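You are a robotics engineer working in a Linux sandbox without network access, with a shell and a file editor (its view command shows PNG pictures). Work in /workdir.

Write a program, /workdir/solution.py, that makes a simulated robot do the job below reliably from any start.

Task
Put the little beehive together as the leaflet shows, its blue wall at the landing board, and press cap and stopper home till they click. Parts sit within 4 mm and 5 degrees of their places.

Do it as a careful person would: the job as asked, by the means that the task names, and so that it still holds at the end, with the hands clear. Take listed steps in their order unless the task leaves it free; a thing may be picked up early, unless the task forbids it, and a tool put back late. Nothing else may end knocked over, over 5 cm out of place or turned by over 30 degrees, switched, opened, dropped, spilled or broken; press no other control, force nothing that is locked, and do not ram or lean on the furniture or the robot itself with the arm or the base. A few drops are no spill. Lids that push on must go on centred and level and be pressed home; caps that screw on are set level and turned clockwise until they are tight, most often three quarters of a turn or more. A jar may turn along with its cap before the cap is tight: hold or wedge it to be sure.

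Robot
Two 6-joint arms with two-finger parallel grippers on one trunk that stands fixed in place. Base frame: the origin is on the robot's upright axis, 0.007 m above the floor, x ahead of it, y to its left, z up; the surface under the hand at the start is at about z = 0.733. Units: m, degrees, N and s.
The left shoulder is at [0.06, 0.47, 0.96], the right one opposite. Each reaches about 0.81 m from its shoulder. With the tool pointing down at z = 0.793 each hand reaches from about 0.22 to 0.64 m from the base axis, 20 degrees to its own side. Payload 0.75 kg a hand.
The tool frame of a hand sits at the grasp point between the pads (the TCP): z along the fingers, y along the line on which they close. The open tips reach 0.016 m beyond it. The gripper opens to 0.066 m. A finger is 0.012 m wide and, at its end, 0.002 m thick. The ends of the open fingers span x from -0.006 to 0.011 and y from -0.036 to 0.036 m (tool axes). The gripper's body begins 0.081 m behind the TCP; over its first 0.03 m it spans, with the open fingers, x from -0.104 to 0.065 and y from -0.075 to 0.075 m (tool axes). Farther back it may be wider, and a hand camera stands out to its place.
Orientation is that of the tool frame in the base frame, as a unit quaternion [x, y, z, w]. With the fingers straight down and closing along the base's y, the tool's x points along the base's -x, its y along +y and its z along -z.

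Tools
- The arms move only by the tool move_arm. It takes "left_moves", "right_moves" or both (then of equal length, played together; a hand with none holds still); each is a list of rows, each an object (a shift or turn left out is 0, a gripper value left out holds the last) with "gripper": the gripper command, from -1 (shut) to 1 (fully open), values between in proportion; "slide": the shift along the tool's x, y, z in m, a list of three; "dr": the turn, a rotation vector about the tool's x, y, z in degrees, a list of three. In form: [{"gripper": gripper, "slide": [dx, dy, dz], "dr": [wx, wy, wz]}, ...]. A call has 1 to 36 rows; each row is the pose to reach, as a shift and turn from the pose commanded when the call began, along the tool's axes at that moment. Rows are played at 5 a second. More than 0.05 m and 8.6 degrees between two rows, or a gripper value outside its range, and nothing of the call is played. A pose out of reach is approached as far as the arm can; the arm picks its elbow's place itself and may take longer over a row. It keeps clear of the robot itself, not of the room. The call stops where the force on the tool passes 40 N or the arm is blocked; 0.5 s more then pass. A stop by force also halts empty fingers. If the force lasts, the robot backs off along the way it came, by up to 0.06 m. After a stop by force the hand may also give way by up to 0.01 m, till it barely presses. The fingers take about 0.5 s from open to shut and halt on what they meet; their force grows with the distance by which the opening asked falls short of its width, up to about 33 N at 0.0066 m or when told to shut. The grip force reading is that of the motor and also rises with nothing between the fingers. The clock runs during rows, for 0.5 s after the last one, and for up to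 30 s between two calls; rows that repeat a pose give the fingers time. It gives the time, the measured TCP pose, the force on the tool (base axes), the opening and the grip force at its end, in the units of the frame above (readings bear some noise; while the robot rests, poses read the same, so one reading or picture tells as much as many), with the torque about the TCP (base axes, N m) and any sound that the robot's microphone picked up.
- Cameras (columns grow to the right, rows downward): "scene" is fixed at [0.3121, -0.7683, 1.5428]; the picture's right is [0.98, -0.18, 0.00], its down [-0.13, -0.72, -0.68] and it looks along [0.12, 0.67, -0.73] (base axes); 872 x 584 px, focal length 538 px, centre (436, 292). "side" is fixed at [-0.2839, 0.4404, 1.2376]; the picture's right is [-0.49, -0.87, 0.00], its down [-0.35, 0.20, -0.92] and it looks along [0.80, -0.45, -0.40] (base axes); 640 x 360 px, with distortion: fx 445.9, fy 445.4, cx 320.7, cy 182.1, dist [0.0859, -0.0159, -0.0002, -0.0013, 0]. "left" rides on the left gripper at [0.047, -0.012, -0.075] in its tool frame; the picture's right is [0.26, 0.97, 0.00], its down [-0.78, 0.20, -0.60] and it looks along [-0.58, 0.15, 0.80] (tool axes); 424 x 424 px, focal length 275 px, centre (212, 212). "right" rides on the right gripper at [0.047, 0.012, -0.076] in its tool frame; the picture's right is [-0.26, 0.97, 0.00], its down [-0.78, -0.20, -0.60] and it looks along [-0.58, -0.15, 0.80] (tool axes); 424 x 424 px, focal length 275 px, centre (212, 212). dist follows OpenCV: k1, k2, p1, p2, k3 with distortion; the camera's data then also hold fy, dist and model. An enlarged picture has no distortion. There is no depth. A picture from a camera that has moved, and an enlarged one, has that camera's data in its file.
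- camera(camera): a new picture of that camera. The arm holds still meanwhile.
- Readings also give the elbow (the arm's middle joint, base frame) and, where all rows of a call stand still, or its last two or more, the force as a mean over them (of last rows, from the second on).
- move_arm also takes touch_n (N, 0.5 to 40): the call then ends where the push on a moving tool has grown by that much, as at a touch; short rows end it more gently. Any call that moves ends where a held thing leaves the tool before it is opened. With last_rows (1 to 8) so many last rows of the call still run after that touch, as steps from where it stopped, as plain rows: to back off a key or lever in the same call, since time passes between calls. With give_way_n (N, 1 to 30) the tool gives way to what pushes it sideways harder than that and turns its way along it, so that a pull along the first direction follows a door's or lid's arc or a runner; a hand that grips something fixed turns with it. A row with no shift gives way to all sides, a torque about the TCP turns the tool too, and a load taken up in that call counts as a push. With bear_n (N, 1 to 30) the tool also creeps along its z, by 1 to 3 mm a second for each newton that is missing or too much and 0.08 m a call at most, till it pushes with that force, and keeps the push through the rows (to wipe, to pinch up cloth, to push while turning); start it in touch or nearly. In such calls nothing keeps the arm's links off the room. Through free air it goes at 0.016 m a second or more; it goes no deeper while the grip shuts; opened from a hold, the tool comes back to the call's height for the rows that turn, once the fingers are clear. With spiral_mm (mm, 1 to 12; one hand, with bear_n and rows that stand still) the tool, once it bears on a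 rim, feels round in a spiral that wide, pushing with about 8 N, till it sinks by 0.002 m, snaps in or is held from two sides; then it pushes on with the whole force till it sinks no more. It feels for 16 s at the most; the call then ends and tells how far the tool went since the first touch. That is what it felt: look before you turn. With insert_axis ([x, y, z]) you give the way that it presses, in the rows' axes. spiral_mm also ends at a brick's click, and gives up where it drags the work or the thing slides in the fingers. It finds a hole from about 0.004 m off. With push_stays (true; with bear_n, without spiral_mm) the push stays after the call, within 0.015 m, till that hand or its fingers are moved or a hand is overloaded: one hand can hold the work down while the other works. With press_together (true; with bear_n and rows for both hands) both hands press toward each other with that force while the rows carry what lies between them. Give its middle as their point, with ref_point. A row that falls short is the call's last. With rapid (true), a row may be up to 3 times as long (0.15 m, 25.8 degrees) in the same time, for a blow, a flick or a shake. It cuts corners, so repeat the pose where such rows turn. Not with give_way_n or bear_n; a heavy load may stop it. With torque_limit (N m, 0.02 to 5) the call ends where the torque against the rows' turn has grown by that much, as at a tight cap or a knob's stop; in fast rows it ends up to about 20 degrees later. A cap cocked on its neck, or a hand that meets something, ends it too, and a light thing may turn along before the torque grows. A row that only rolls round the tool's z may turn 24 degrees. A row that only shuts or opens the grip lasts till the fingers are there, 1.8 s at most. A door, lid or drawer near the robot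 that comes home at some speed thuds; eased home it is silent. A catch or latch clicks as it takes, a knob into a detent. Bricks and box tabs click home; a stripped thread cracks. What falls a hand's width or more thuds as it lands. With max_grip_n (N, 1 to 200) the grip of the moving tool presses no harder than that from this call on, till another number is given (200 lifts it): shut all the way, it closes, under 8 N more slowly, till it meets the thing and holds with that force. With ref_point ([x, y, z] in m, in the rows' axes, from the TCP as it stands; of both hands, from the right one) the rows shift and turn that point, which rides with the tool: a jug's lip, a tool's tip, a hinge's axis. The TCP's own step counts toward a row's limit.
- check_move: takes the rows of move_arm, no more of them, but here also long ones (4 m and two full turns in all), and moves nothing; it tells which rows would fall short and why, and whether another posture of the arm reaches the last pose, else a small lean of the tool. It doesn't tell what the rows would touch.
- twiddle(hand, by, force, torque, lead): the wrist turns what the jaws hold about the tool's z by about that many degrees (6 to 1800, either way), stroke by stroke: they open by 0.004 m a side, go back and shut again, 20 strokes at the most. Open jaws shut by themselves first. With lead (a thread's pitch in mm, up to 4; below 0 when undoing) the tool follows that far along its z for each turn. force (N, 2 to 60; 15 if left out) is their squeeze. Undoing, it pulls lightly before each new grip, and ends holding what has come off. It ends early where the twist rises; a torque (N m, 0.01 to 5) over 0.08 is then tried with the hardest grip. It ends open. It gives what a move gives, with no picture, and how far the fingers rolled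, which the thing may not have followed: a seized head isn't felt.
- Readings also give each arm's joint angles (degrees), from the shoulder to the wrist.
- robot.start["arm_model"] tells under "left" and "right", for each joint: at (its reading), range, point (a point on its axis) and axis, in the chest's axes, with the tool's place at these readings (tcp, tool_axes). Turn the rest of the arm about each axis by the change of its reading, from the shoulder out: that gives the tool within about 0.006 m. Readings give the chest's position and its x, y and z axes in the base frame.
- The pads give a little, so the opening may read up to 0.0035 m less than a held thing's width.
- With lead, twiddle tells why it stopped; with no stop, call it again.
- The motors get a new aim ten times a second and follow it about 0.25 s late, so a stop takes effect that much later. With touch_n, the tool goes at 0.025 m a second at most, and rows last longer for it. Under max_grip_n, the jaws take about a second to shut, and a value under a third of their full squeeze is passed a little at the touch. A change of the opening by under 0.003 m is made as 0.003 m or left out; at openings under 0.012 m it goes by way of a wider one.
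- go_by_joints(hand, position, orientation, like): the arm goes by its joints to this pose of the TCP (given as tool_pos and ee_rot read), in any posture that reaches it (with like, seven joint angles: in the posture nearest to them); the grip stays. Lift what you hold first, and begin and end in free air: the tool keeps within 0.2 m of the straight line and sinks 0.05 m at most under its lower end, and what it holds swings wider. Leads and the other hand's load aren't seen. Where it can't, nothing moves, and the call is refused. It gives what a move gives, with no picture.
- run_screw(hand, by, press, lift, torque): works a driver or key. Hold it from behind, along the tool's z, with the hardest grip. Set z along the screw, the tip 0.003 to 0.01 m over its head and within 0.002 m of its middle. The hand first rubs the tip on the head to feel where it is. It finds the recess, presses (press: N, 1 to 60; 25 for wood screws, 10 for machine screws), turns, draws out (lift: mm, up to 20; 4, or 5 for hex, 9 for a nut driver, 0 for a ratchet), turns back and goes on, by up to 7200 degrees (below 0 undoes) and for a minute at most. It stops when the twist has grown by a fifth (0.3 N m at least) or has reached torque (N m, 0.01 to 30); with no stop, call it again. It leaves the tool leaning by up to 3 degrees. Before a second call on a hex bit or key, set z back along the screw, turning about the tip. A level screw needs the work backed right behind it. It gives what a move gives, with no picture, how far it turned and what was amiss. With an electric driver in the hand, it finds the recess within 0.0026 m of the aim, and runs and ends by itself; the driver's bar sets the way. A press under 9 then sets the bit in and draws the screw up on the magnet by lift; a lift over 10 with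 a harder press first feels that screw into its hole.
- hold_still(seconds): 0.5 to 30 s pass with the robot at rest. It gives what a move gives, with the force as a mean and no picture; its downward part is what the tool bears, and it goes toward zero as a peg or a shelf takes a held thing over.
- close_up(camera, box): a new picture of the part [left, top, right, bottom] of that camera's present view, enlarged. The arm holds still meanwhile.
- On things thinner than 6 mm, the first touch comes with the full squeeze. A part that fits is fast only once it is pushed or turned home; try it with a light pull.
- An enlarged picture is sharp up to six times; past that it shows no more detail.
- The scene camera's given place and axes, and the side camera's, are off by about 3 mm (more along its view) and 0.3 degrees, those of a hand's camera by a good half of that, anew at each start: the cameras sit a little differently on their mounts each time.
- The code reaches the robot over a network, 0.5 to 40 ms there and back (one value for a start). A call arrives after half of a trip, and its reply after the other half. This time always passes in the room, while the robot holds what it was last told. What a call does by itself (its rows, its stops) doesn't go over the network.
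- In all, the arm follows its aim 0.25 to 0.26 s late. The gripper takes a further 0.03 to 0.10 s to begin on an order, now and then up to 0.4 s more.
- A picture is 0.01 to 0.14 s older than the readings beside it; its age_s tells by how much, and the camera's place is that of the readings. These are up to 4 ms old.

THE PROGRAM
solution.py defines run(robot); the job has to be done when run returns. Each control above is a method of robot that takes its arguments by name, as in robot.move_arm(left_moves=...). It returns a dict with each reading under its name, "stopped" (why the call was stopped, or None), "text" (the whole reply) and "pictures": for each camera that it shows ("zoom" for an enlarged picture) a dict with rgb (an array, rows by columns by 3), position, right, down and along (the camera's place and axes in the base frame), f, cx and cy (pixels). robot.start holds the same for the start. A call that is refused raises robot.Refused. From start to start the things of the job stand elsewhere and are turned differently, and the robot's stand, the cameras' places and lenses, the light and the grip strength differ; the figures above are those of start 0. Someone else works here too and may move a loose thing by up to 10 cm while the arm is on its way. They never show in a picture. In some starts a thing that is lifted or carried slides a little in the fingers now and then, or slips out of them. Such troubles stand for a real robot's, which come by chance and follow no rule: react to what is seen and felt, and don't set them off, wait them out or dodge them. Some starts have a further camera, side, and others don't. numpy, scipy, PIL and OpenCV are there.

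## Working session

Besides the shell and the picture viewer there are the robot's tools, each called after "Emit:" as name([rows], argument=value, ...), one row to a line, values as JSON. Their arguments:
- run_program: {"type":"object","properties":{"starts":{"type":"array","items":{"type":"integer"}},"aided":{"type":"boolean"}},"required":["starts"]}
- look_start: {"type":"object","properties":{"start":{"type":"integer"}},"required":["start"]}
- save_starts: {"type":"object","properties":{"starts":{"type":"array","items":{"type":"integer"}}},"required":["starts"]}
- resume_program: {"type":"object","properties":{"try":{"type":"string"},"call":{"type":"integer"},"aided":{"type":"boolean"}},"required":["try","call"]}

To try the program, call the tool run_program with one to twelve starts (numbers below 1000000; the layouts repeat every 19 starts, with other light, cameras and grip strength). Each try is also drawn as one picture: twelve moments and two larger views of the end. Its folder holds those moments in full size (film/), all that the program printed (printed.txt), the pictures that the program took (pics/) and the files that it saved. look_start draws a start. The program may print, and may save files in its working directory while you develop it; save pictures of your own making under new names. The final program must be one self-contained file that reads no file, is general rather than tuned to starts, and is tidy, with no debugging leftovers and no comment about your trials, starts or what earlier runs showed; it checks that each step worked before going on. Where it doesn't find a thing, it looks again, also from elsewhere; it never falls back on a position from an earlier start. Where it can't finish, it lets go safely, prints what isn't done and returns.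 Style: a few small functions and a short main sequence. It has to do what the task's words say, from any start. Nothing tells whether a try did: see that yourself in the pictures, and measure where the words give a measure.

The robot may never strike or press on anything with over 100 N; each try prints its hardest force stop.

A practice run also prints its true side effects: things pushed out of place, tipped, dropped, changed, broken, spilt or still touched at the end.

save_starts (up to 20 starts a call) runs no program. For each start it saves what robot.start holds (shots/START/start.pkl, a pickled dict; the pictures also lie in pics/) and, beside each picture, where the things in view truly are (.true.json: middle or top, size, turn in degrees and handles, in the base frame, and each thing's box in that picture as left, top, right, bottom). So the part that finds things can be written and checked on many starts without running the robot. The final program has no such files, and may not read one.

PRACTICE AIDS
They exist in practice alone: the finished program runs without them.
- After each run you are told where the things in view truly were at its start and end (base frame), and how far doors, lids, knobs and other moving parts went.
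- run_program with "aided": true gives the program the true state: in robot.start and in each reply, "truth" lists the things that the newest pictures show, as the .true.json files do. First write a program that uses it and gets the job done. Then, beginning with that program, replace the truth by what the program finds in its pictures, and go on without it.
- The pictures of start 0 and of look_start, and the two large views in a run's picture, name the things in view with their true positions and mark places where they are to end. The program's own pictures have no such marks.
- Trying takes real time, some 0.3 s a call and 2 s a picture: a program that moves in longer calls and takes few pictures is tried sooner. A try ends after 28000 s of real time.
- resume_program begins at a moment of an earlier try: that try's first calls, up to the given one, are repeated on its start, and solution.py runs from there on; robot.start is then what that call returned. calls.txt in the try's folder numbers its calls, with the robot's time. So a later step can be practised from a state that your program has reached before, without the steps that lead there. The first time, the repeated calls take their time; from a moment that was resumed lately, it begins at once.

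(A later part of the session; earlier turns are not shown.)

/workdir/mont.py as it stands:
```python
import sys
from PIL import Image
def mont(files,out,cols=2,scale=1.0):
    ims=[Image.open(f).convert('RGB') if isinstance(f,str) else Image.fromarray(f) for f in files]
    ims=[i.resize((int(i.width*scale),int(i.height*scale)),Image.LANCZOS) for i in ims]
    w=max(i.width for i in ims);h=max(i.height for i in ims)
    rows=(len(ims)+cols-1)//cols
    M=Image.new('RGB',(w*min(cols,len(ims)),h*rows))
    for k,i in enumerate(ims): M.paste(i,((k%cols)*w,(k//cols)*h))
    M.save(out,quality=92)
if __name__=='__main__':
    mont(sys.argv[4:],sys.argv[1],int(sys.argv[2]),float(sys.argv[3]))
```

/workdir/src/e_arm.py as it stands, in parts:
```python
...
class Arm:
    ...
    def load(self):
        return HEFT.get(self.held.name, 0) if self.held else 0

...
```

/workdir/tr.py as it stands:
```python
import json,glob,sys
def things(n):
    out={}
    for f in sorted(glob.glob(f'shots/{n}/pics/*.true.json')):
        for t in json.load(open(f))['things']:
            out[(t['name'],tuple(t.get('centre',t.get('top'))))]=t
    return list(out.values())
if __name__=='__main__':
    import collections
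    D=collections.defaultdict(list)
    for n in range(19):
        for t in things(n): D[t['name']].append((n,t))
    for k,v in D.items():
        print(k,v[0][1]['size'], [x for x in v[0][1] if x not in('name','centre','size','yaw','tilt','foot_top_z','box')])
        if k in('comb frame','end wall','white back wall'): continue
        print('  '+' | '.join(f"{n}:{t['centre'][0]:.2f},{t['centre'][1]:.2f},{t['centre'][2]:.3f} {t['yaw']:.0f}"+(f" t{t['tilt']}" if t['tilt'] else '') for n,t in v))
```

```bash
cd /workdir; ./sm 045; n=$(grep -n "SNAP FILL 14" runs/045_start163/log.txt | head -1 | cut -d: -f1); sed -n "$n,+150p" runs/045_start163/log.txt | grep -v "settle" | cut -c1-200
```

```text
157 0:ApApAppDp! 0:pDppmd 1:ppmd 2:ppmd 3:ppmd 4:pmd 5:pppmd 6:ppmd 7:pmd 8:ppmd 9:ppmd 10:ppmd 11:ppmd 12:pmd 13:pmd 14:pmd 15:pmd 16:pmd tidy:pD
158 0:App! 0:ApAppDpDppmd 1:ppmd 2:ppmd 3:ppmmmmmmmd 4:Tppmd 5:pppmd 6:ppmdd 7:ppmd 8:ppmd 9:ppmddd 10:ppmd 11:ppmd 12:pmd 13:pmd 14:pmmd 15:pmmd 16:pmd tidy:pD
159 0:ApApDpDApApAppDppmd 1:ppmd 2:ppmd 3:ppmmd 4:ppmd 5:pppmd 6:ppmd 7:ppmd 8:ppmd 9:ppmd 10:ppmd 11:ppmd 12:pmd 13:pmd 14:pmmd 15:pmd 16:Tpmd tidy:
160 0:ApAp! 0:ApAppDAppDpDpDpDppmd 1:ppmd 2:ppmd 3:ppmmd 4:pppmd 5:ppmd 6:p! 6:ppmd 7:pmd 8:ppmd 9:ppmd 10:ppmd 11:ppmd 12:pmd 13:pmd 14:pmd 15:pmd 16:pmd tidy:
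161 0:pDpDpDp! 0:pppmd 1:pmd 2:pmd 3:pmd 4:pppmd 5:pppmmd 6:ppmd 7:pmd 8:ppmd 9:ppmd 10:ppmd 11:pmd 12:pmd 13:pmd 14:pmd 15:pmd 16:pmd tidy:pD
162 0:ApAppDpDppmd 1:ppmd 2:ppmd 3:pmd 4:pppmdd 5:ppmd 6:ppmd 7:pmd 8:ppmd 9:ppmd 10:ppmd 11:ppmd 12:pmmd 13:pmd 14:pmd 15:pmd 16:pmd tidy:
163 0:ApAppDApp! 0:pDpDAppDpDpppmd 1:p! 1:pmd 2:pmd 3:pmmd 4:pmd 5:ppmd 6:ppmd 7:ppmd 8:ppmd 9:ppmmd 10:ppmd 11:ppmd 12:p! 12:md 13:pmd 14:pmmd 15:pmdT! 15:pmdT! 15:pmdT! 15:pmdT! 15:pmdT! 15:pmdT! 15:pmdT! 15:pmdT! 15:pmdT! 15:pmdT! tidy:pDp!pDp!pRDp!pDp!
[1489 1852] SNAP FILL 14 stopper call 1489 clock 1399.7
[1491 1853] look stopper 0.58/121 moved [ 0.4  0.6 -0.1  0.   0.  -0.6] 2 views all 0.58 cpu 0.2
[1491 1854] PINCH right stopper lean 0 at [ 0.  0. 11.] z [ 0.  0. -1.] y [ 0. -1.  0.] 25.0 q [ 53.7  35.5  95.8  -0.   48.8 -35.1]
[1496 1858] look stopper 0.52/285 moved [-0.4 -0.5 -0.2  0.   0.   0.8] right [ 0.4  0.1 -0.6 -0.2  0.1 -0.1] 4 views all 0.54 cpu 0.4
[1501 1861] look stopper 0.55/240 moved [ 0.1  0.   0.1  0.   0.  -0.1] 4 views all 0.56 cpu 0.4
[1503 1863] SEIZE right gap 23.2
[1507 1865] look stopper 0.51/204 moved [ 0.1 -0.4  0.1  0.7 -1.1 -0.2] 3 views all 0.53 cpu 0.3
[1507 1865] SET_IN right stopper at [-0.2  0.1 11.4] z [ 0. -0. -1.] y [ 0. -1.  0.]
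[1512 1872] look stopper 0.41/247 moved [ 0.3  1.1 -2.7  0.8 -0.2 -0.1] right [-0.1  0.8 -0.1  0.   0.  -0. ] 4 views all 0.46 cpu 1.1
[1517 1876] look stopper 0.40/231 moved [-0.1  0.1  0.4  0.   0.7 -0. ] 4 views all 0.45 cpu 1.2
[1524 1884] look stopper 0.26/205 moved [-1.3 -0.3  0.6 -0.3  2.4 -0. ] 4 views all 0.46 cpu 1.2
[1524 1884]    mouth [ 1.3  1.7  2.2 -0.1  1.5 -0.2] -2.332152434515418 [0. 0.]
[1529 1891] look stopper 0.32/226 moved [-0.5 -0.2  0.2 -0.5  3.  -0. ] 4 views all 0.45 cpu 1.2
[1539 1901] look stopper 0.32/211 moved [-0.5  0.1 -0.   0.   1.8  0. ] 4 views all 0.48 cpu 1.2
[1539 1901]    mouth [0.8 0.2 1.  0.3 1.3 0.2] -3.505897344243632 [-0.8 -1. ]
[1544 1908] look stopper 0.36/222 moved [-0.4 -0.1  0.1 -1.9  2.9 -0.1] 4 views all 0.47 cpu 1.1
[1544 1908]    down [ 0.9 -0.1  1.4 -1.6  2.5 -0.3] [4.8 2.2 2.2] 1.789992868036605
[1545 1913] press 3 [0.1 0.5 2.6] [ 401.7 -350.1  900.7]
[1546 1915] press 6 [4.8 0.4 6.9] [ 401.4 -350.   900.1]
[1547 1916] press 9 [ 0.1 -0.4  6.4] [ 401.3 -350.   900.1]
[1548 1918] press 12 [0.6 0.3 9.7] [ 401.3 -350.   900.1]
[1549 1920] press 15 [ 2.   1.2 13.2] [ 401.  -350.1  899.7]
[1550 1922] press 18 [ 6.5  2.1 16.8] [ 400.7 -350.3  899.2]
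[1551 1923] move_arm ['heard: snap']
[1551 1923] press 21 [ 2.8  0.5 14.9] [ 400.4 -350.7  898.4]
[1558 1931] look stopper 0.44/305 moved [ 1.   0.5  0.5  1.8 -2.7  0.5] 4 views all 0.49 cpu 1.3
[1561 1933] look stopper 0.46/246 moved [ 0. -0. -0.  0. -0.  0.] 3 views all 0.49 cpu 1.0
[1561 1933]    SEATED stopper [ 0.5 -0.1 -0.3] [ 0.  -0.1 -0. ] True
[1561 1933] SNAP FILL 15 cap call 1561 clock 1448.6
[1564 1935] look cap 0.54/54 moved [-0.5 -0.7  0.   0.   0.  -0.6] 3 views all 0.55 cpu 0.6
[1564 1936] PINCH right cap lean 0 at [0. 0. 7.] z [ 0.  0. -1.] y [ 0. -1.  0.] 21.2 q [17.5 57.2 53.   0.  69.7 33. ]
[1569 1940] look cap 0.46/161 moved [-0.1  0.4  0.   0.   0.  -0.1] 4 views all 0.55 cpu 0.6
[1574 1943] look cap 0.49/166 moved [ 0.2 -0.   0.1  0.   0.  -0.1] 4 views all 0.55 cpu 0.6
[1576 1944] SEIZE right gap 19.9
[1581 1947] look cap 0.47/128 moved [-0.1 -0.1  0.2  0.3  0.  -0. ] 4 views all 0.55 cpu 0.5
[1581 1947] SET_IN right cap at [-0.7 -0.   6.4] z [-0.  0. -1.] y [ 0. -1. -0.]
[1586 1954] look cap 0.42/187 moved [-0.3  0.4 -0.5 -0.5  0.4  0.2] right [-0.   0.5 -0.3  0.2 -0.1  0.1] 4 views all 0.49 cpu 1.2
[1591 1958] look cap 0.43/178 moved [-0.2  0.2 -0.   0.4  0.1  0. ] 4 views all 0.49 cpu 1.5
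[1596 1964] look cap 0.43/176 moved [-0.   0.1  0.1  0.2  0.2  0. ] 4 views all 0.49 cpu 1.4
[1596 1964]    mouth [0.7 0.3 2.2 0.2 0.4 0.2] -5.722311216436619 [0. 0.]
[1601 1971] look cap 0.39/184 moved [-0.2  0.5  0.1  0.1 -0.   0. ] 4 views all 0.47 cpu 1.3
[1601 1972]    down [ 0.7  1.2  1.1  0.2 -0.2 -0.1] [ 2.9  1.  11.4] 1.1963640920199525
[1602 1975] press 3 [ 3.3  1.9 12.1] [ 421.3 -268.5  908.3]
[1603 1977] press 6 [ 4.   2.1 15.7] [ 421.3 -268.4  908.2]
[1604 1979] press 9 [ 3.   1.3 16. ] [ 421.3 -268.4  908.4]
[1605 1980] press 12 [ 1.4  1.1 17.2] [ 421.2 -268.4  908.3]
[1606 1982] press 15 [ 3.1  1.7 22.1] [ 421.3 -268.4  908.3]
[1607 1984] press 18 [ 0.2 -0.8 23.9] [ 421.4 -268.5  908. ]
[1608 1985] press 21 [ 0.1  0.4 23.7] [ 421.4 -268.4  907.9]
[1609 1987] press 24 [ 1.5  1.7 25.4] [ 420.9 -269.1  906. ]
[1610 1989] press 27 [ 4.8  3.4 25.9] [ 421.  -269.3  904. ]
[1611 1990] press 30 [ 3.5  3.1 30.7] [ 420.7 -269.4  903.3]
[1618 1999] look cap 0.26/227 moved [-0.1 -0.5  4.5  0.3  0.1  0. ] right [ 0.4  0.   1.2 -0.1 -0.  -0. ] 4 views all 0.45 cpu 1.5
[1621 2002] look cap 0.29/178 moved [-0.4  0.1  0.1  0.  -0.  -0. ] 3 views all 0.45 cpu 1.1
[1621 2002] TOUCH_TOP cap [ 0. -0. -1.]
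[1627 2006] look cap 0.34/201 moved [-0.3 -0.9  0.1  0.1  0.1 -0. ] 4 views all 0.47 cpu 1.3
[1631 2010] press 3 [ 2.   0.3 12.7] [ 419.2 -270.1  917.8]
[1632 2011] press 6 [ 3.   2.3 16.6] [ 419.3 -270.   917.8]
[1633 2013] press 9 [-2.  -0.4 17.1] [ 419.4 -270.   918. ]
[1634 2015] press 12 [ 0.3 -0.2 18.1] [ 419.4 -269.9  918. ]
[1635 2016] press 15 [ 0.2  0.6 23.4] [ 419.5 -269.8  917.9]
[1636 2017] press 18 [ 1.3  0.8 25.6] [ 419.5 -269.8  917.9]
[1637 2019] press 21 [ 3.1  1.7 29.3] [ 419.7 -269.9  917.9]
[1638 2020] press 24 [ 1.4  1.  31.6] [ 419.6 -269.9  917.8]
[1639 2022] press 27 [ 3.5  1.4 36.1] [ 419.7 -270.   917.9]
[1641 2026]    SEATED cap [-0.2  1.4  0.2] [ 0.1 -0.  -0. ] False
[1641 2026] PRINT the cap does not sit right
[1641 2026] RECOVER
[1648 2032] look floor 0.43/1291 moved [-0.1  1.1  0.1  0.   0.  -0.1] right [-0.2 -0.5 -0.1 -0.1  0.1 -0.2] 4 views all 0.41 cpu 0.9
[1648 2032] SNAP FILL 15 cap call 1648 clock 1515.3
[1650 2034] look cap 0.50/107 moved [-0.  -0.4 -0.  -0.   0.2  0.1] 2 views all 0.47 cpu 1.0
[1650 2035] PINCH right cap lean 0 at [0. 0. 7.] z [ 0.  0. -1.] y [1. 0. 0.] 21.2 q [27.6 18.7 94.   0.1 67.3 10.9]
[1655 2039] look cap 0.40/213 moved [-0.2  0.2  0.4 -0.   0.1  0. ] 4 views all 0.46 cpu 1.3
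[1660 2043] look cap 0.38/210 moved [-0.   0.1  0.1 -0.   0.  -0. ] 4 views all 0.46 cpu 1.3
[1662 2046] SEIZE right gap 19.7
[1667 2053] look floor 0.48/2908 moved [-0.2  0.3  0.   0.   0.   0. ] 4 views all 0.45 cpu 1.8
[1669 2057] look cap 0.33/79 moved [ 0.   0.  -0.1  0.3 -0.7  0. ] 2 views all 0.37 cpu 0.4
[1669 2058] SET_IN right cap at [-0.1  0.1  6.7] z [-0.  0. -1.] y [ 1. -0. -0.]
[1674 2069] look cap 0.38/160 moved [-0.2  0.3 -0.2 -0.4 -0.1 -0. ] 4 views all 0.47 cpu 1.2
[1679 2074] look cap 0.43/154 moved [-0.   0.2  0.3 -0.1 -0.1 -0. ] 4 views all 0.47 cpu 1.3
[1685 2080] look cap 0.43/150 moved [ 0.1  0.1  0.1  0.  -0.   0. ] 4 views all 0.48 cpu 1.4
[1685 2080]    mouth [ 0.   0.1  0.6  0.1 -0.3  0.1] -7.316577343390078 [0. 0.]
[1690 2086] look cap 0.39/160 moved [-0.2 -0.  -0.1  0.   0.  -0.1] 4 views all 0.45 cpu 1.3
[1690 2086]    down [ 1.4  0.6  0.3  0.1 -0.3 -0. ] [-8.4 -4.7  3. ] 0.34230748073416084
[1691 2090] press 3 [-1.7 -1.   7.8] [ 420.  -262.2  909.2]
[1692 2092] press 6 [-2.4  0.1  9.3] [ 420.1 -262.1  909.2]
[1693 2093] press 9 [-0.3 -0.1 14.8] [ 420.1 -262.2  909.1]
[1694 2095] press 12 [ 1.7  0.6 17.8] [ 420.2 -262.2  909. ]
[1695 2097] press 15 [-0.4  0.6 19. ] [ 420.2 -262.2  909.1]
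[1696 2098] press 18 [-1.3 -1.7 20.6] [ 420.2 -262.2  909.1]
[1697 2100] press 21 [-2.9 -0.1 22.5] [ 420.2 -262.2  909.1]
[1698 2101] press 24 [-1.2 -1.2 24.1] [ 420.2 -262.2  908.9]
[1699 2103] press 27 [-1.6 -1.  23.7] [ 420.  -262.5  905.7]
[1700 2105] press 30 [ 0.5  1.1 24.6] [ 419.9 -262.3  904.3]
[1701 2106] press 33 [-3.6 -1.2 26. ] [ 420.1 -262.5  903.8]
[1702 2108] press 36 [ 3.7  2.2 34.1] [ 420.2 -262.6  903.8]
[1709 2115] look cap 0.32/226 moved [-0.7 -0.3  5.3 -0.1  0.2 -0.3] 4 views all 0.44 cpu 1.4
[1712 2118] look cap 0.34/174 moved [ 0.3  0.1  0.1 -0.   0.  -0. ] 3 views all 0.45 cpu 1.1
[1712 2118] TOUCH_TOP cap [-0. -0. -1.]
[1718 2122] look cap 0.41/200 moved [ 0.2  0.2  0.1 -0.1  0.1  0. ] 4 views all 0.45 cpu 1.3
[1722 2126] press 3 [ 2.   0.9 16.1] [ 419.5 -261.5  917.8]
[1723 2127] press 6 [-0.7 -0.7 14.4] [ 419.5 -261.4  917.9]
[1724 2129] press 9 [ 1.5  0.8 18.2] [ 419.5 -261.4  917.9]
[1725 2131] press 12 [ 2.5  1.7 22. ] [ 419.5 -261.4  917.9]
[1726 2132] press 15 [ 1.5  0.7 24. ] [ 419.5 -261.4  917.9]
[1727 2134] press 18 [ 1.   0.8 29.8] [ 419.7 -261.5  917.8]
[1728 2135] press 21 [-4.  -1.2 29.3] [ 419.6 -261.4  917.9]
[1729 2137] press 24 [-2.1 -0.2 31.9] [ 419.6 -261.4  918. ]
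[1730 2138] press 27 [-4.3 -0.5 33.5] [ 419.6 -261.4  917.7]
[1731 2140] press 30 [-2.  0. 35.] [ 419.8 -261.4  917.7]
[1732 2141] press 33 [-4.8 -0.6 38.9] [ 419.8 -261.4  917.6]
[1734 2145]    SEATED cap [-1.5 -0.4  0.3] [-0.1  0.2  0. ] False
[1734 2145] PRINT the cap does not sit right
[1734 2145] RECOVER
[1741 2150] look floor 0.43/1280 moved [ 0.2  0.2  0.1  0.   0.  -0.1] 4 views all 0.42 cpu 0.9
[1741 2150] SNAP FILL 15 cap call 1741 clock 1583.8
[1743 2153] look cap 0.49/105 moved [ 0.2 -0.4 -0.3  0.   0.1  0.1] 2 views all 0.45 cpu 1.0
[1743 2153] PINCH right cap lean 0 at [0. 0. 7.] z [ 0.  0. -1.] y [ 0. -1.  0.] 21.2 q [27.6 19.5 92.9  0.  67.9 10.9]
[1748 2158] look cap 0.42/214 moved [-0.1  0.2  0.1  0.1 -0.1  0. ] 4 views all 0.44 cpu 1.3
[1753 2162] look cap 0.40/208 moved [ 0.2  0.2 -0.   0.   0.  -0. ] 4 views all 0.45 cpu 1.4
[1755 2164] SEIZE right gap 19.7
[1760 2171] look floor 0.48/2909 moved [-0.1 -0.1 -0.   0.   0.  -0. ] 4 views all 0.45 cpu 1.8
[1762 2173] look cap 0.34/75 moved [-0.8  0.2  0.1  1.3 -0.1  0.1] 2 views all 0.35 cpu 0.4
[1762 2173] SET_IN right cap at [-0.7  0.1  6.1] z [ 0.  0. -1.] y [-0. -1. -0.]
[1766 2177] look cap 0.36/120 moved [ 0.2 -0.1 -0.1 -1.   0.6 -0. ] 3 views all 0.39 cpu 0.7
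[1771 2182] look cap 0.39/127 moved [-0.2  0.1  0.2  0.   0.   0. ] 4 views all 0.44 cpu 1.4
[1778 2190] look cap 0.37/124 moved [-0.2  0.3  0.1 -0.1  0.2 -0. ] 4 views all 0.45 cpu 1.4
[1778 2190]    mouth [-0.6  0.2  0.6 -0.1 -0.   0.1] -7.365347071231591 [0. 0.]
[1782 2196] look cap 0.37/120 moved [-0.2  0.3  0.   0.   0.1 -0. ] 3 views all 0.42 cpu 0.7
[1782 2196]    down [-0.6  0.9  0.6 -0.1 -0.2  0.1] [0.6 0.2 9.1] 0.6117051777576599
[1783 2199] press 3 [ 3.   2.5 14. ] [ 423.  -264.   907.9]
[1784 2200] press 6 [ 1.7  0.5 15.9] [ 423.2 -263.9  907.9]
[1785 2202] press 9 [ 0.5  1.7 17.3] [ 423.3 -263.9  907.9]
[1786 2204] press 12 [-0.8 -0.3 20.5] [ 423.4 -263.9  907.9]
[1787 2205] press 15 [ 0.6  0.2 21.7] [ 423.4 -263.9  907.9]
[1788 2207] press 18 [-1.4 -0.3 24.3] [ 423.7 -264.   907.3]
```

```bash
cd /workdir && cat exp/devkit.py; grep -n heard runs/045_start163/log.txt; sed -n 1594,1604p runs/045_start163/calls.txt | cut -c1-250; cat lk.py | head -30
```

```text
import pickle,time,os,sys,traceback
np.set_printoptions(precision=1,suppress=True,linewidth=220)
SC=np.array([1e3]*3+[1/DEG]*3)
_T0=time.time()
def log(*a):
    with open('log.txt','a') as f: __import__('builtins').print(f'[{PX.n if PX else 0} {time.time()-_T0:.0f}]',*a,file=f)
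PX=None
class Proxy:
    def __init__(s,r,n=0): s.r=r; s.start=r.start; s.Refused=r.Refused; s.n=n; s.last=r.start
    def __getattr__(s,k):
        if k.startswith('__'): raise AttributeError(k)
        def f(**kw):
            s.n+=1; o=getattr(s.r,k)(**kw)
            if 'clock' in o: s.last=o
            extra=[l for l in o['text'].split('\n') if l and 'joints allow' not in l and not l.startswith(('clock','left_','right_','chest','stops so far'))]
            if extra and k not in('camera','close_up'): log(k,extra)
            return o
        return f
NAMES={'hive floor':'floor','blue front wall':'blue wall','white back wall':'white wall','end wall':'end wall','yellow entrance slide':'yellow slide','green vent slide':'green slide','comb frame':'frame','black feeder':'feeder','sugar slab':'slab','crown board':'crown board','queen cage':'cage','hive roof':'roof'}
def from_truth(bench,TT):
    B=[]
    for t in TT:
        n=NAMES[t['name']]; S=SHAPES[n]
        B.append(Body(n,S,pose(t['centre'])@turn('z',t['yaw'])@turn('x',-90 if t['tilt']==90 else t['tilt'])@pose(-S.middle)))
    g=lambda n:[b for b in B if b.name==n][0]
    wr=Body('wall rack',SHAPES['wall rack'],g('blue wall').T@shift(z=-6)); fr=Body('frame rack',SHAPES['frame rack'],g('slab').T@shift(z=-6))
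    bench.table.T=shift(z=g('floor').T[2,3]/MM)
    for b in B:
        if 'wall' in b.name: b.base=wr
        if b.name in('frame','slab','feeder') and b.T[2,3]>bench.table.T[2,3]+0.003: b.base=fr
    bench.bodies=B+[wr,fr]
def overlay(view,bodies,others=(),k=1,spacing=4):
    im=cv2.resize(view.rgb,None,fx=k,fy=k,interpolation=cv2.INTER_CUBIC)
    px=visible_edges(view,bodies,others,spacing)[1]
    for p in (px+0.5)*k-0.5: cv2.circle(im,(int(p[0]*16),int(p[1]*16)),8,(255,0,255),-1,cv2.LINE_AA,4)
    return im
_shoot,_look=Bench.shoot,Bench.look
SHOTS=[]
def shoot_(s,*a,**k):
    v=_shoot(s,*a,**k); SHOTS.append(v); return v
def slim(v): return dict(rgb=cv2.imencode('.png',v.rgb)[1],T=v.T,f=v.f,c=v.centre,cast=v.cast)
def look_(s,part,*a,**k):
    SHOTS.clear(); b4={o:o.T for o in s.arms}; P={b:b.T for b in s.bodies}; t=time.process_time()
    sup=_look(s,part,*a,**k)
    log('look',part.name,'%.2f/%d'%sup[part],'moved',offset(P[part],part.T)*SC,*[f'{o.side} {offset(b4[o],o.T)*SC}' for o in s.arms if np.abs(offset(b4[o],o.T)*SC).max()>0.5],len(SHOTS),'views','all %.2f'%(sum(a*n for a,n in sup.values())/max(1,sum(n for a,n in sup.values()))),'cpu %.1f'%(time.process_time()-t))
    rb=[b for arm in s.arms for b in arm.bodies()]
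    pickle.dump(dict(views=[slim(v) for v in SHOTS],bodies=[(b.name,b.T,P[b]) for b in s.bodies],part=s.bodies.index(part),robot=[(b.name,b.T) for b in rb],truth=PX.last.get('truth')),open(f'look{PX.n:04d}.pkl','wb'))
    return sup
Bench.shoot,Bench.look=shoot_,look_
_settle=Arm.settle
def settle_(s,T,*a,**k):
    n=PX.n; r=_settle(s,T,*a,**k); log('settle',s.side,PX.n-n,'calls miss %.2f'%r,offset(s.T,T)*SC); return r
Arm.settle=settle_
class _P(pickle.Pickler):
    def persistent_id(s,o):
        if isinstance(o,Proxy): return 'robot'
        if isinstance(o,Shape): return next((k for k,v in {**SHAPES,'TABLE':TABLE}.items() if v is o))
        if isinstance(o,type) and globals().get(o.__name__) is o: return 'class '+o.__name__
class _U(pickle.Unpickler):
    def persistent_load(s,k): return PX if k=='robot' else globals()[k[6:]] if k.startswith('class ') else {**SHAPES,'TABLE':TABLE}[k]
def snap(bench,tag=''):
    log('SNAP',tag,'call',PX.n,'clock',PX.last['clock']); _P(open(f'snap{PX.n:04d}.pkl','wb')).dump((PX.n,bench,[(p.base,p.part) for p in LEAFLET]))
def begin(robot,resume=None):
    global PX
    PX=Proxy(robot)
    if resume:
        PX.n,bench,L=_U(open(resume,'rb')).load()
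        for p,l in zip(LEAFLET,L): p.base,p.part=l
        return bench
    return Bench(PX)
def state(arm,tag,T=None): log(tag,arm.side,'gap %.1f'%arm.gap,'F',arm.force,'grip',PX.last[arm.side+'_grasp_force'],'' if T is None else offset(arm.T,T)*SC)
_find=Search.go_on
def find(s,owner,view):
    t=time.process_time(); m=_find(s,owner,view); b=s.body
    log('find',b.name,owner.side,m,'%.2f'%s.merit,b.middle*1e3,'%.0f'%heading(b.T),'tilt %.0f'%(np.arccos(np.clip(b.T[2,2],-1,1))/DEG),'cpu %.1f'%(time.process_time()-t)); return m
Search.go_on=find
_glance=Bench.glance
def dump(s,P=None,part=0):
    rb=[b for arm in s.arms for b in arm.bodies()]
    pickle.dump(dict(views=[slim(v) for v in SHOTS],bodies=[(b.name,b.T,(P or {}).get(b,b.T)) for b in s.bodies],part=part,robot=[(b.name,b.T) for b in rb],truth=PX.last.get('truth')),open(f'look{PX.n:04d}.pkl','wb'))
def glance_(s,o):
    SHOTS.clear(); b4=getattr(o,'T',None); v=_glance(s,o)
    log('glance',o.side,'' if b4 is None else offset(b4,o.T)*SC); dump(s); return v
Bench.glance=glance_
def _wrap(name,fmt):
    f=globals()[name]
    def g(*a,**k):
        log(name.upper(),*fmt(*a,**k)); return f(*a,**k)
    globals()[name]=g
def _gd(G): return f'at {apply(G,PINCH*MM)*1e3} z {G[:3,2]} y {G[:3,1]}'
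_wrap('pinch',lambda b,arm,part,k,lean=0:(arm.side,part.name,'lean %d'%lean,_gd(G:=grasps_of(part.name).askew(lean)[k]),grasps_of(part.name).spans(lean)[k],'q',backward(arm.shoulder,part.T@G)/DEG))
_wrap('seize',lambda arm,part,at:(arm.side,'gap %.1f'%arm.gap))
_wrap('set_in',lambda b,arm,pl:(arm.side,pl.name,_gd(arm.hold)))
def lay_truth(bench):
    from_truth(bench,PX.start['truth']); F=pickle.load(open('/workdir/v/floors.pkl','rb')); n=min(F,key=lambda k:np.linalg.norm(F[k]-bench.named('floor')[0].middle))
    for k,T in pickle.load(open('/workdir/v/lay.pkl','rb'))[n].items(): bench.bodies.append(Body(k,SHAPES[k],T))
_follow=Arm.follow
def follow_(s,postures,gap=None,free=True):
    d=dict(side=s.side,q0=s.q.copy(),aim0=s.aim,postures=np.array(postures),bands=s.friction.bands.copy(),free=free,held=s.held and s.held.name,sh=s.shoulder)
    r=_follow(s,postures,gap,free)
    d.update(n=PX.n,q1=s.q.copy(),aim=s.aim,ja=PX.last.get(s.side+'_joint angles'),F=s.force)
    with open('follow.pkl','ab') as f: pickle.dump(d,f)
    return r
Arm.follow=follow_
613:[1551 1923] move_arm ['heard: snap']
1594 1473.1 s close_up
1595 1473.2 s camera
1596 1473.3 s close_up
1597 1475.2 s move_arm
1598 1475.2 s close_up
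1599 1475.4 s close_up
1600 1475.5 s camera
1601 1475.6 s close_up
1602 1477.5 s move_arm
1603 1478.2 s move_arm
1604 1478.9 s move_arm
"""python3 lk.py RUNDIR [call numbers...] : overlays of looks"""
from dev import *
import os,types
def load(f):
    d=pickle.load(open(f,'rb')); V=[]
    for v in d['views']: V.append(View(dict(rgb=cv2.imdecode(v['rgb'],1),f=v['f'],cx=v['c'][0]+.5,cy=v['c'][1]+.5,right=0,down=0,along=0),types.SimpleNamespace(T=v['T'],cast=v.get('cast',0))))
    B=[Body(n,SHAPES[n],T) for n,T,_ in d['bodies']]; R=[]; k=0
    for n,T in d['robot']:
        R.append(Body(n,FINGERS[(-1,1)[k%2]] if n=='finger' else PALM if n=='palm' else LINK,T)); k+=n=='finger'
    return V,B,R,d
if __name__=='__main__':
    ims=[]
    for a in sys.argv[2:]:
        n,_,which=a.partition(':')
        V,B,R,d=load(f'{glob.glob("runs/"+sys.argv[1])[0]}/look{int(n):04d}.pkl')
        for k,v in enumerate(V):
            if which and str(k) not in which: continue
            im=overlay(v,B,R,spacing=4)
            if im.shape[1]>500: im=cv2.resize(im[:,144:728],(424,424),interpolation=cv2.INTER_AREA)
            ims.append(im)
    if os.path.exists('v/a.jpg'): os.remove('v/a.jpg')
    mont(ims,'v/a.jpg',3 if len(ims)>4 else 2,float(os.environ.get('K',1)))
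```

```bash
cd /workdir && cat > raw.py <<'E'
"""python3 raw.py RUN n:views ... : plain pictures"""
from dev import *
import os
ims=[]
for a in sys.argv[2:]:
    n,_,which=a.partition(':'); d=pickle.load(open(f'{glob.glob("runs/"+sys.argv[1])[0]}/look{int(n):04d}.pkl','rb'))
    for k,v in enumerate(d['views']):
        if which and str(k) not in which: continue
        im=cv2.imdecode(v['rgb'],1)
        if im.shape[1]>500: im=cv2.resize(im[:,144:728],(424,424),interpolation=cv2.INTER_AREA)
        im=im.copy(); cv2.putText(im,f'{n}:{k}',(3,16),0,.6,(255,255,0),1); ims.append(im)
mont(ims,'v/a.jpg',3 if len(ims)>4 else 2,float(os.environ.get('K',1)))
E
python3 raw.py 045_start163 1574:13 1591:3 1621:2 1669:01
```

```text
(no output)
```

View /workdir/v/a.jpg

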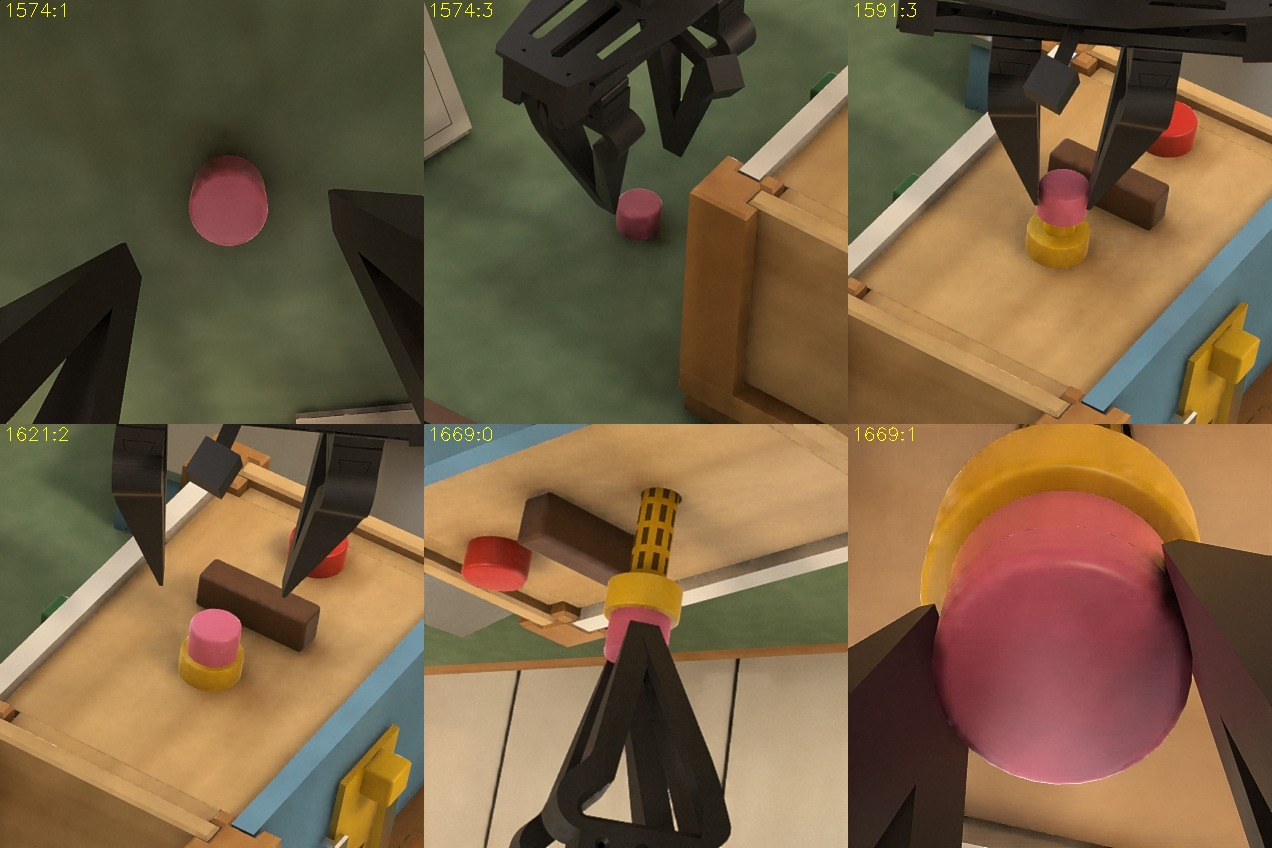

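```bash
cd /workdir && for d in runs/04[0245]_start*; do awk -v d=${d##*start} '/SET_IN/{n=$5; pr=0; sn="none"} /  mouth/{gsub(/[\[\]]/," "); m=$6} /  down/{gsub(/[\[\]]/," "); z=$6; f=$12} /\] press/{pr=$4} /heard: snap/{sn=pr} /SEATED (cap|stopper)/{gsub(/[\[\]]/," "); printf "%s %-8s mouth %5s down %5s F %5s snap_after %4s seated %5s %s\n", d,$4,m,z,f,sn,$7,$NF}' $d/log.txt; done | sort -k2,2 -s | grep -v "^163 cap.*mouth   0"
```

```text
136 cap      mouth   0.6 down   0.7 F   3.2 snap_after   12 seated  -0.2 True
137 cap      mouth   0.8 down   0.8 F  10.6 snap_after    0 seated   0.1 True
138 cap      mouth   1.5 down   1.7 F   1.5 snap_after   18 seated   0.2 True
139 cap      mouth   0.9 down   0.7 F   4.8 snap_after   12 seated  -0.2 True
140 cap      mouth   1.4 down   1.4 F   4.2 snap_after    6 seated    0. True
141 cap      mouth   1.2 down    1. F   6.8 snap_after    9 seated   0.1 True
142 cap      mouth   1.1 down   1.1 F   3.4 snap_after   24 seated    0. True
143 cap      mouth   1.1 down   0.9 F  12.8 snap_after    6 seated   0.2 True
146 cap      mouth   1.3 down   0.9 F   8.6 snap_after    0 seated   0.1 True
147 cap      mouth   1.2 down    1. F   6.1 snap_after    6 seated   0.3 True
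148 cap      mouth   0.6 down   1.1 F    2. snap_after   12 seated   0.2 True
150 cap      mouth    1. down   0.7 F   5.5 snap_after   15 seated  -0.2 True
151 cap      mouth   1.3 down   1.3 F   2.2 snap_after   21 seated   0.1 True
152 cap      mouth    1. down    1. F   3.8 snap_after   24 seated    0. True
153 cap      mouth   0.9 down    1. F   2.1 snap_after    6 seated   0.3 True
154 cap      mouth   1.1 down   0.9 F   6.7 snap_after   12 seated   0.2 True
155 cap      mouth   0.6 down   0.8 F   6.9 snap_after   15 seated  -0.1 True
157 cap      mouth   0.7 down   0.4 F   5.7 snap_after   12 seated  -0.2 True
158 cap      mouth   1.1 down    1. F   8.6 snap_after   12 seated   0.3 True
159 cap      mouth   0.5 down   0.5 F   4.1 snap_after    9 seated   0.1 True
160 cap      mouth   1.1 down   0.9 F   6.8 snap_after   12 seated    0. True
161 cap      mouth   0.8 down    1. F   2.6 snap_after   24 seated   0.1 True
162 cap      mouth   1.3 down   1.1 F   4.6 snap_after    6 seated   0.1 True
163 cap      mouth   2.2 down   1.1 F  11.4 snap_after none seated   0.2 False
163 cap      mouth   1.4 down   0.2 F  11.1 snap_after none seated   0.4 False
163 cap      mouth   1.1 down   0.1 F   7.9 snap_after none seated   0.2 False
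163 cap      mouth   1.9 down   0.4 F    3. snap_after none seated   0.2 False
136 stopper  mouth   0.7 down   0.8 F  11.9 snap_after    9 seated  -0.2 True
137 stopper  mouth   0.1 down   0.3 F   6.1 snap_after   12 seated  -0.3 True
138 stopper  mouth   0.5 down   0.6 F   6.6 snap_after   12 seated  -0.2 True
139 stopper  mouth   0.6 down   0.9 F  -1.9 snap_after   27 seated  -0.7 True
140 stopper  mouth   0.7 down   0.7 F   4.9 snap_after   15 seated  -0.3 True
141 stopper  mouth    0. down   0.2 F   9.6 snap_after    0 seated  -0.5 True
142 stopper  mouth    1. down   0.9 F   5.5 snap_after    3 seated  -0.3 True
143 stopper  mouth   0.1 down   0.4 F   2.7 snap_after    9 seated  -0.2 True
146 stopper  mouth   0.3 down   0.6 F   2.1 snap_after    9 seated  -0.3 True
147 stopper  mouth   0.8 down   0.8 F   4.3 snap_after    9 seated  -0.2 True
148 stopper  mouth   0.2 down   0.5 F   4.6 snap_after    9 seated  -0.3 True
150 stopper  mouth   0.5 down   0.5 F   8.8 snap_after    6 seated  -0.4 True
151 stopper  mouth   0.8 down  -0.2 F  11.7 snap_after    0 seated  -0.2 True
152 stopper  mouth   0.6 down   0.8 F   3.4 snap_after   15 seated  -0.2 True
153 stopper  mouth   0.8 down   0.8 F   9.4 snap_after   12 seated  -0.6 True
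154 stopper  mouth   0.7 down   0.7 F   0.2 snap_after   18 seated  -0.5 True
155 stopper  mouth   0.3 down  -0.7 F  10.5 snap_after    0 seated  -0.2 True
157 stopper  mouth   0.7 down   0.8 F  12.3 snap_after    9 seated  -0.4 True
158 stopper  mouth   0.8 down   0.9 F   0.1 snap_after    6 seated  -0.2 True
159 stopper  mouth  -0.2 down  -0.1 F   3.4 snap_after   12 seated  -0.4 True
160 stopper  mouth   0.1 down   0.6 F   0.8 snap_after   12 seated  -0.2 True
161 stopper  mouth   0.7 down   0.8 F   3.1 snap_after    6 seated  -0.3 True
162 stopper  mouth   0.4 down   0.4 F   10. snap_after    9 seated  -0.5 True
163 stopper  mouth    1. down   1.4 F   2.2 snap_after   18 seated  -0.3 True
```

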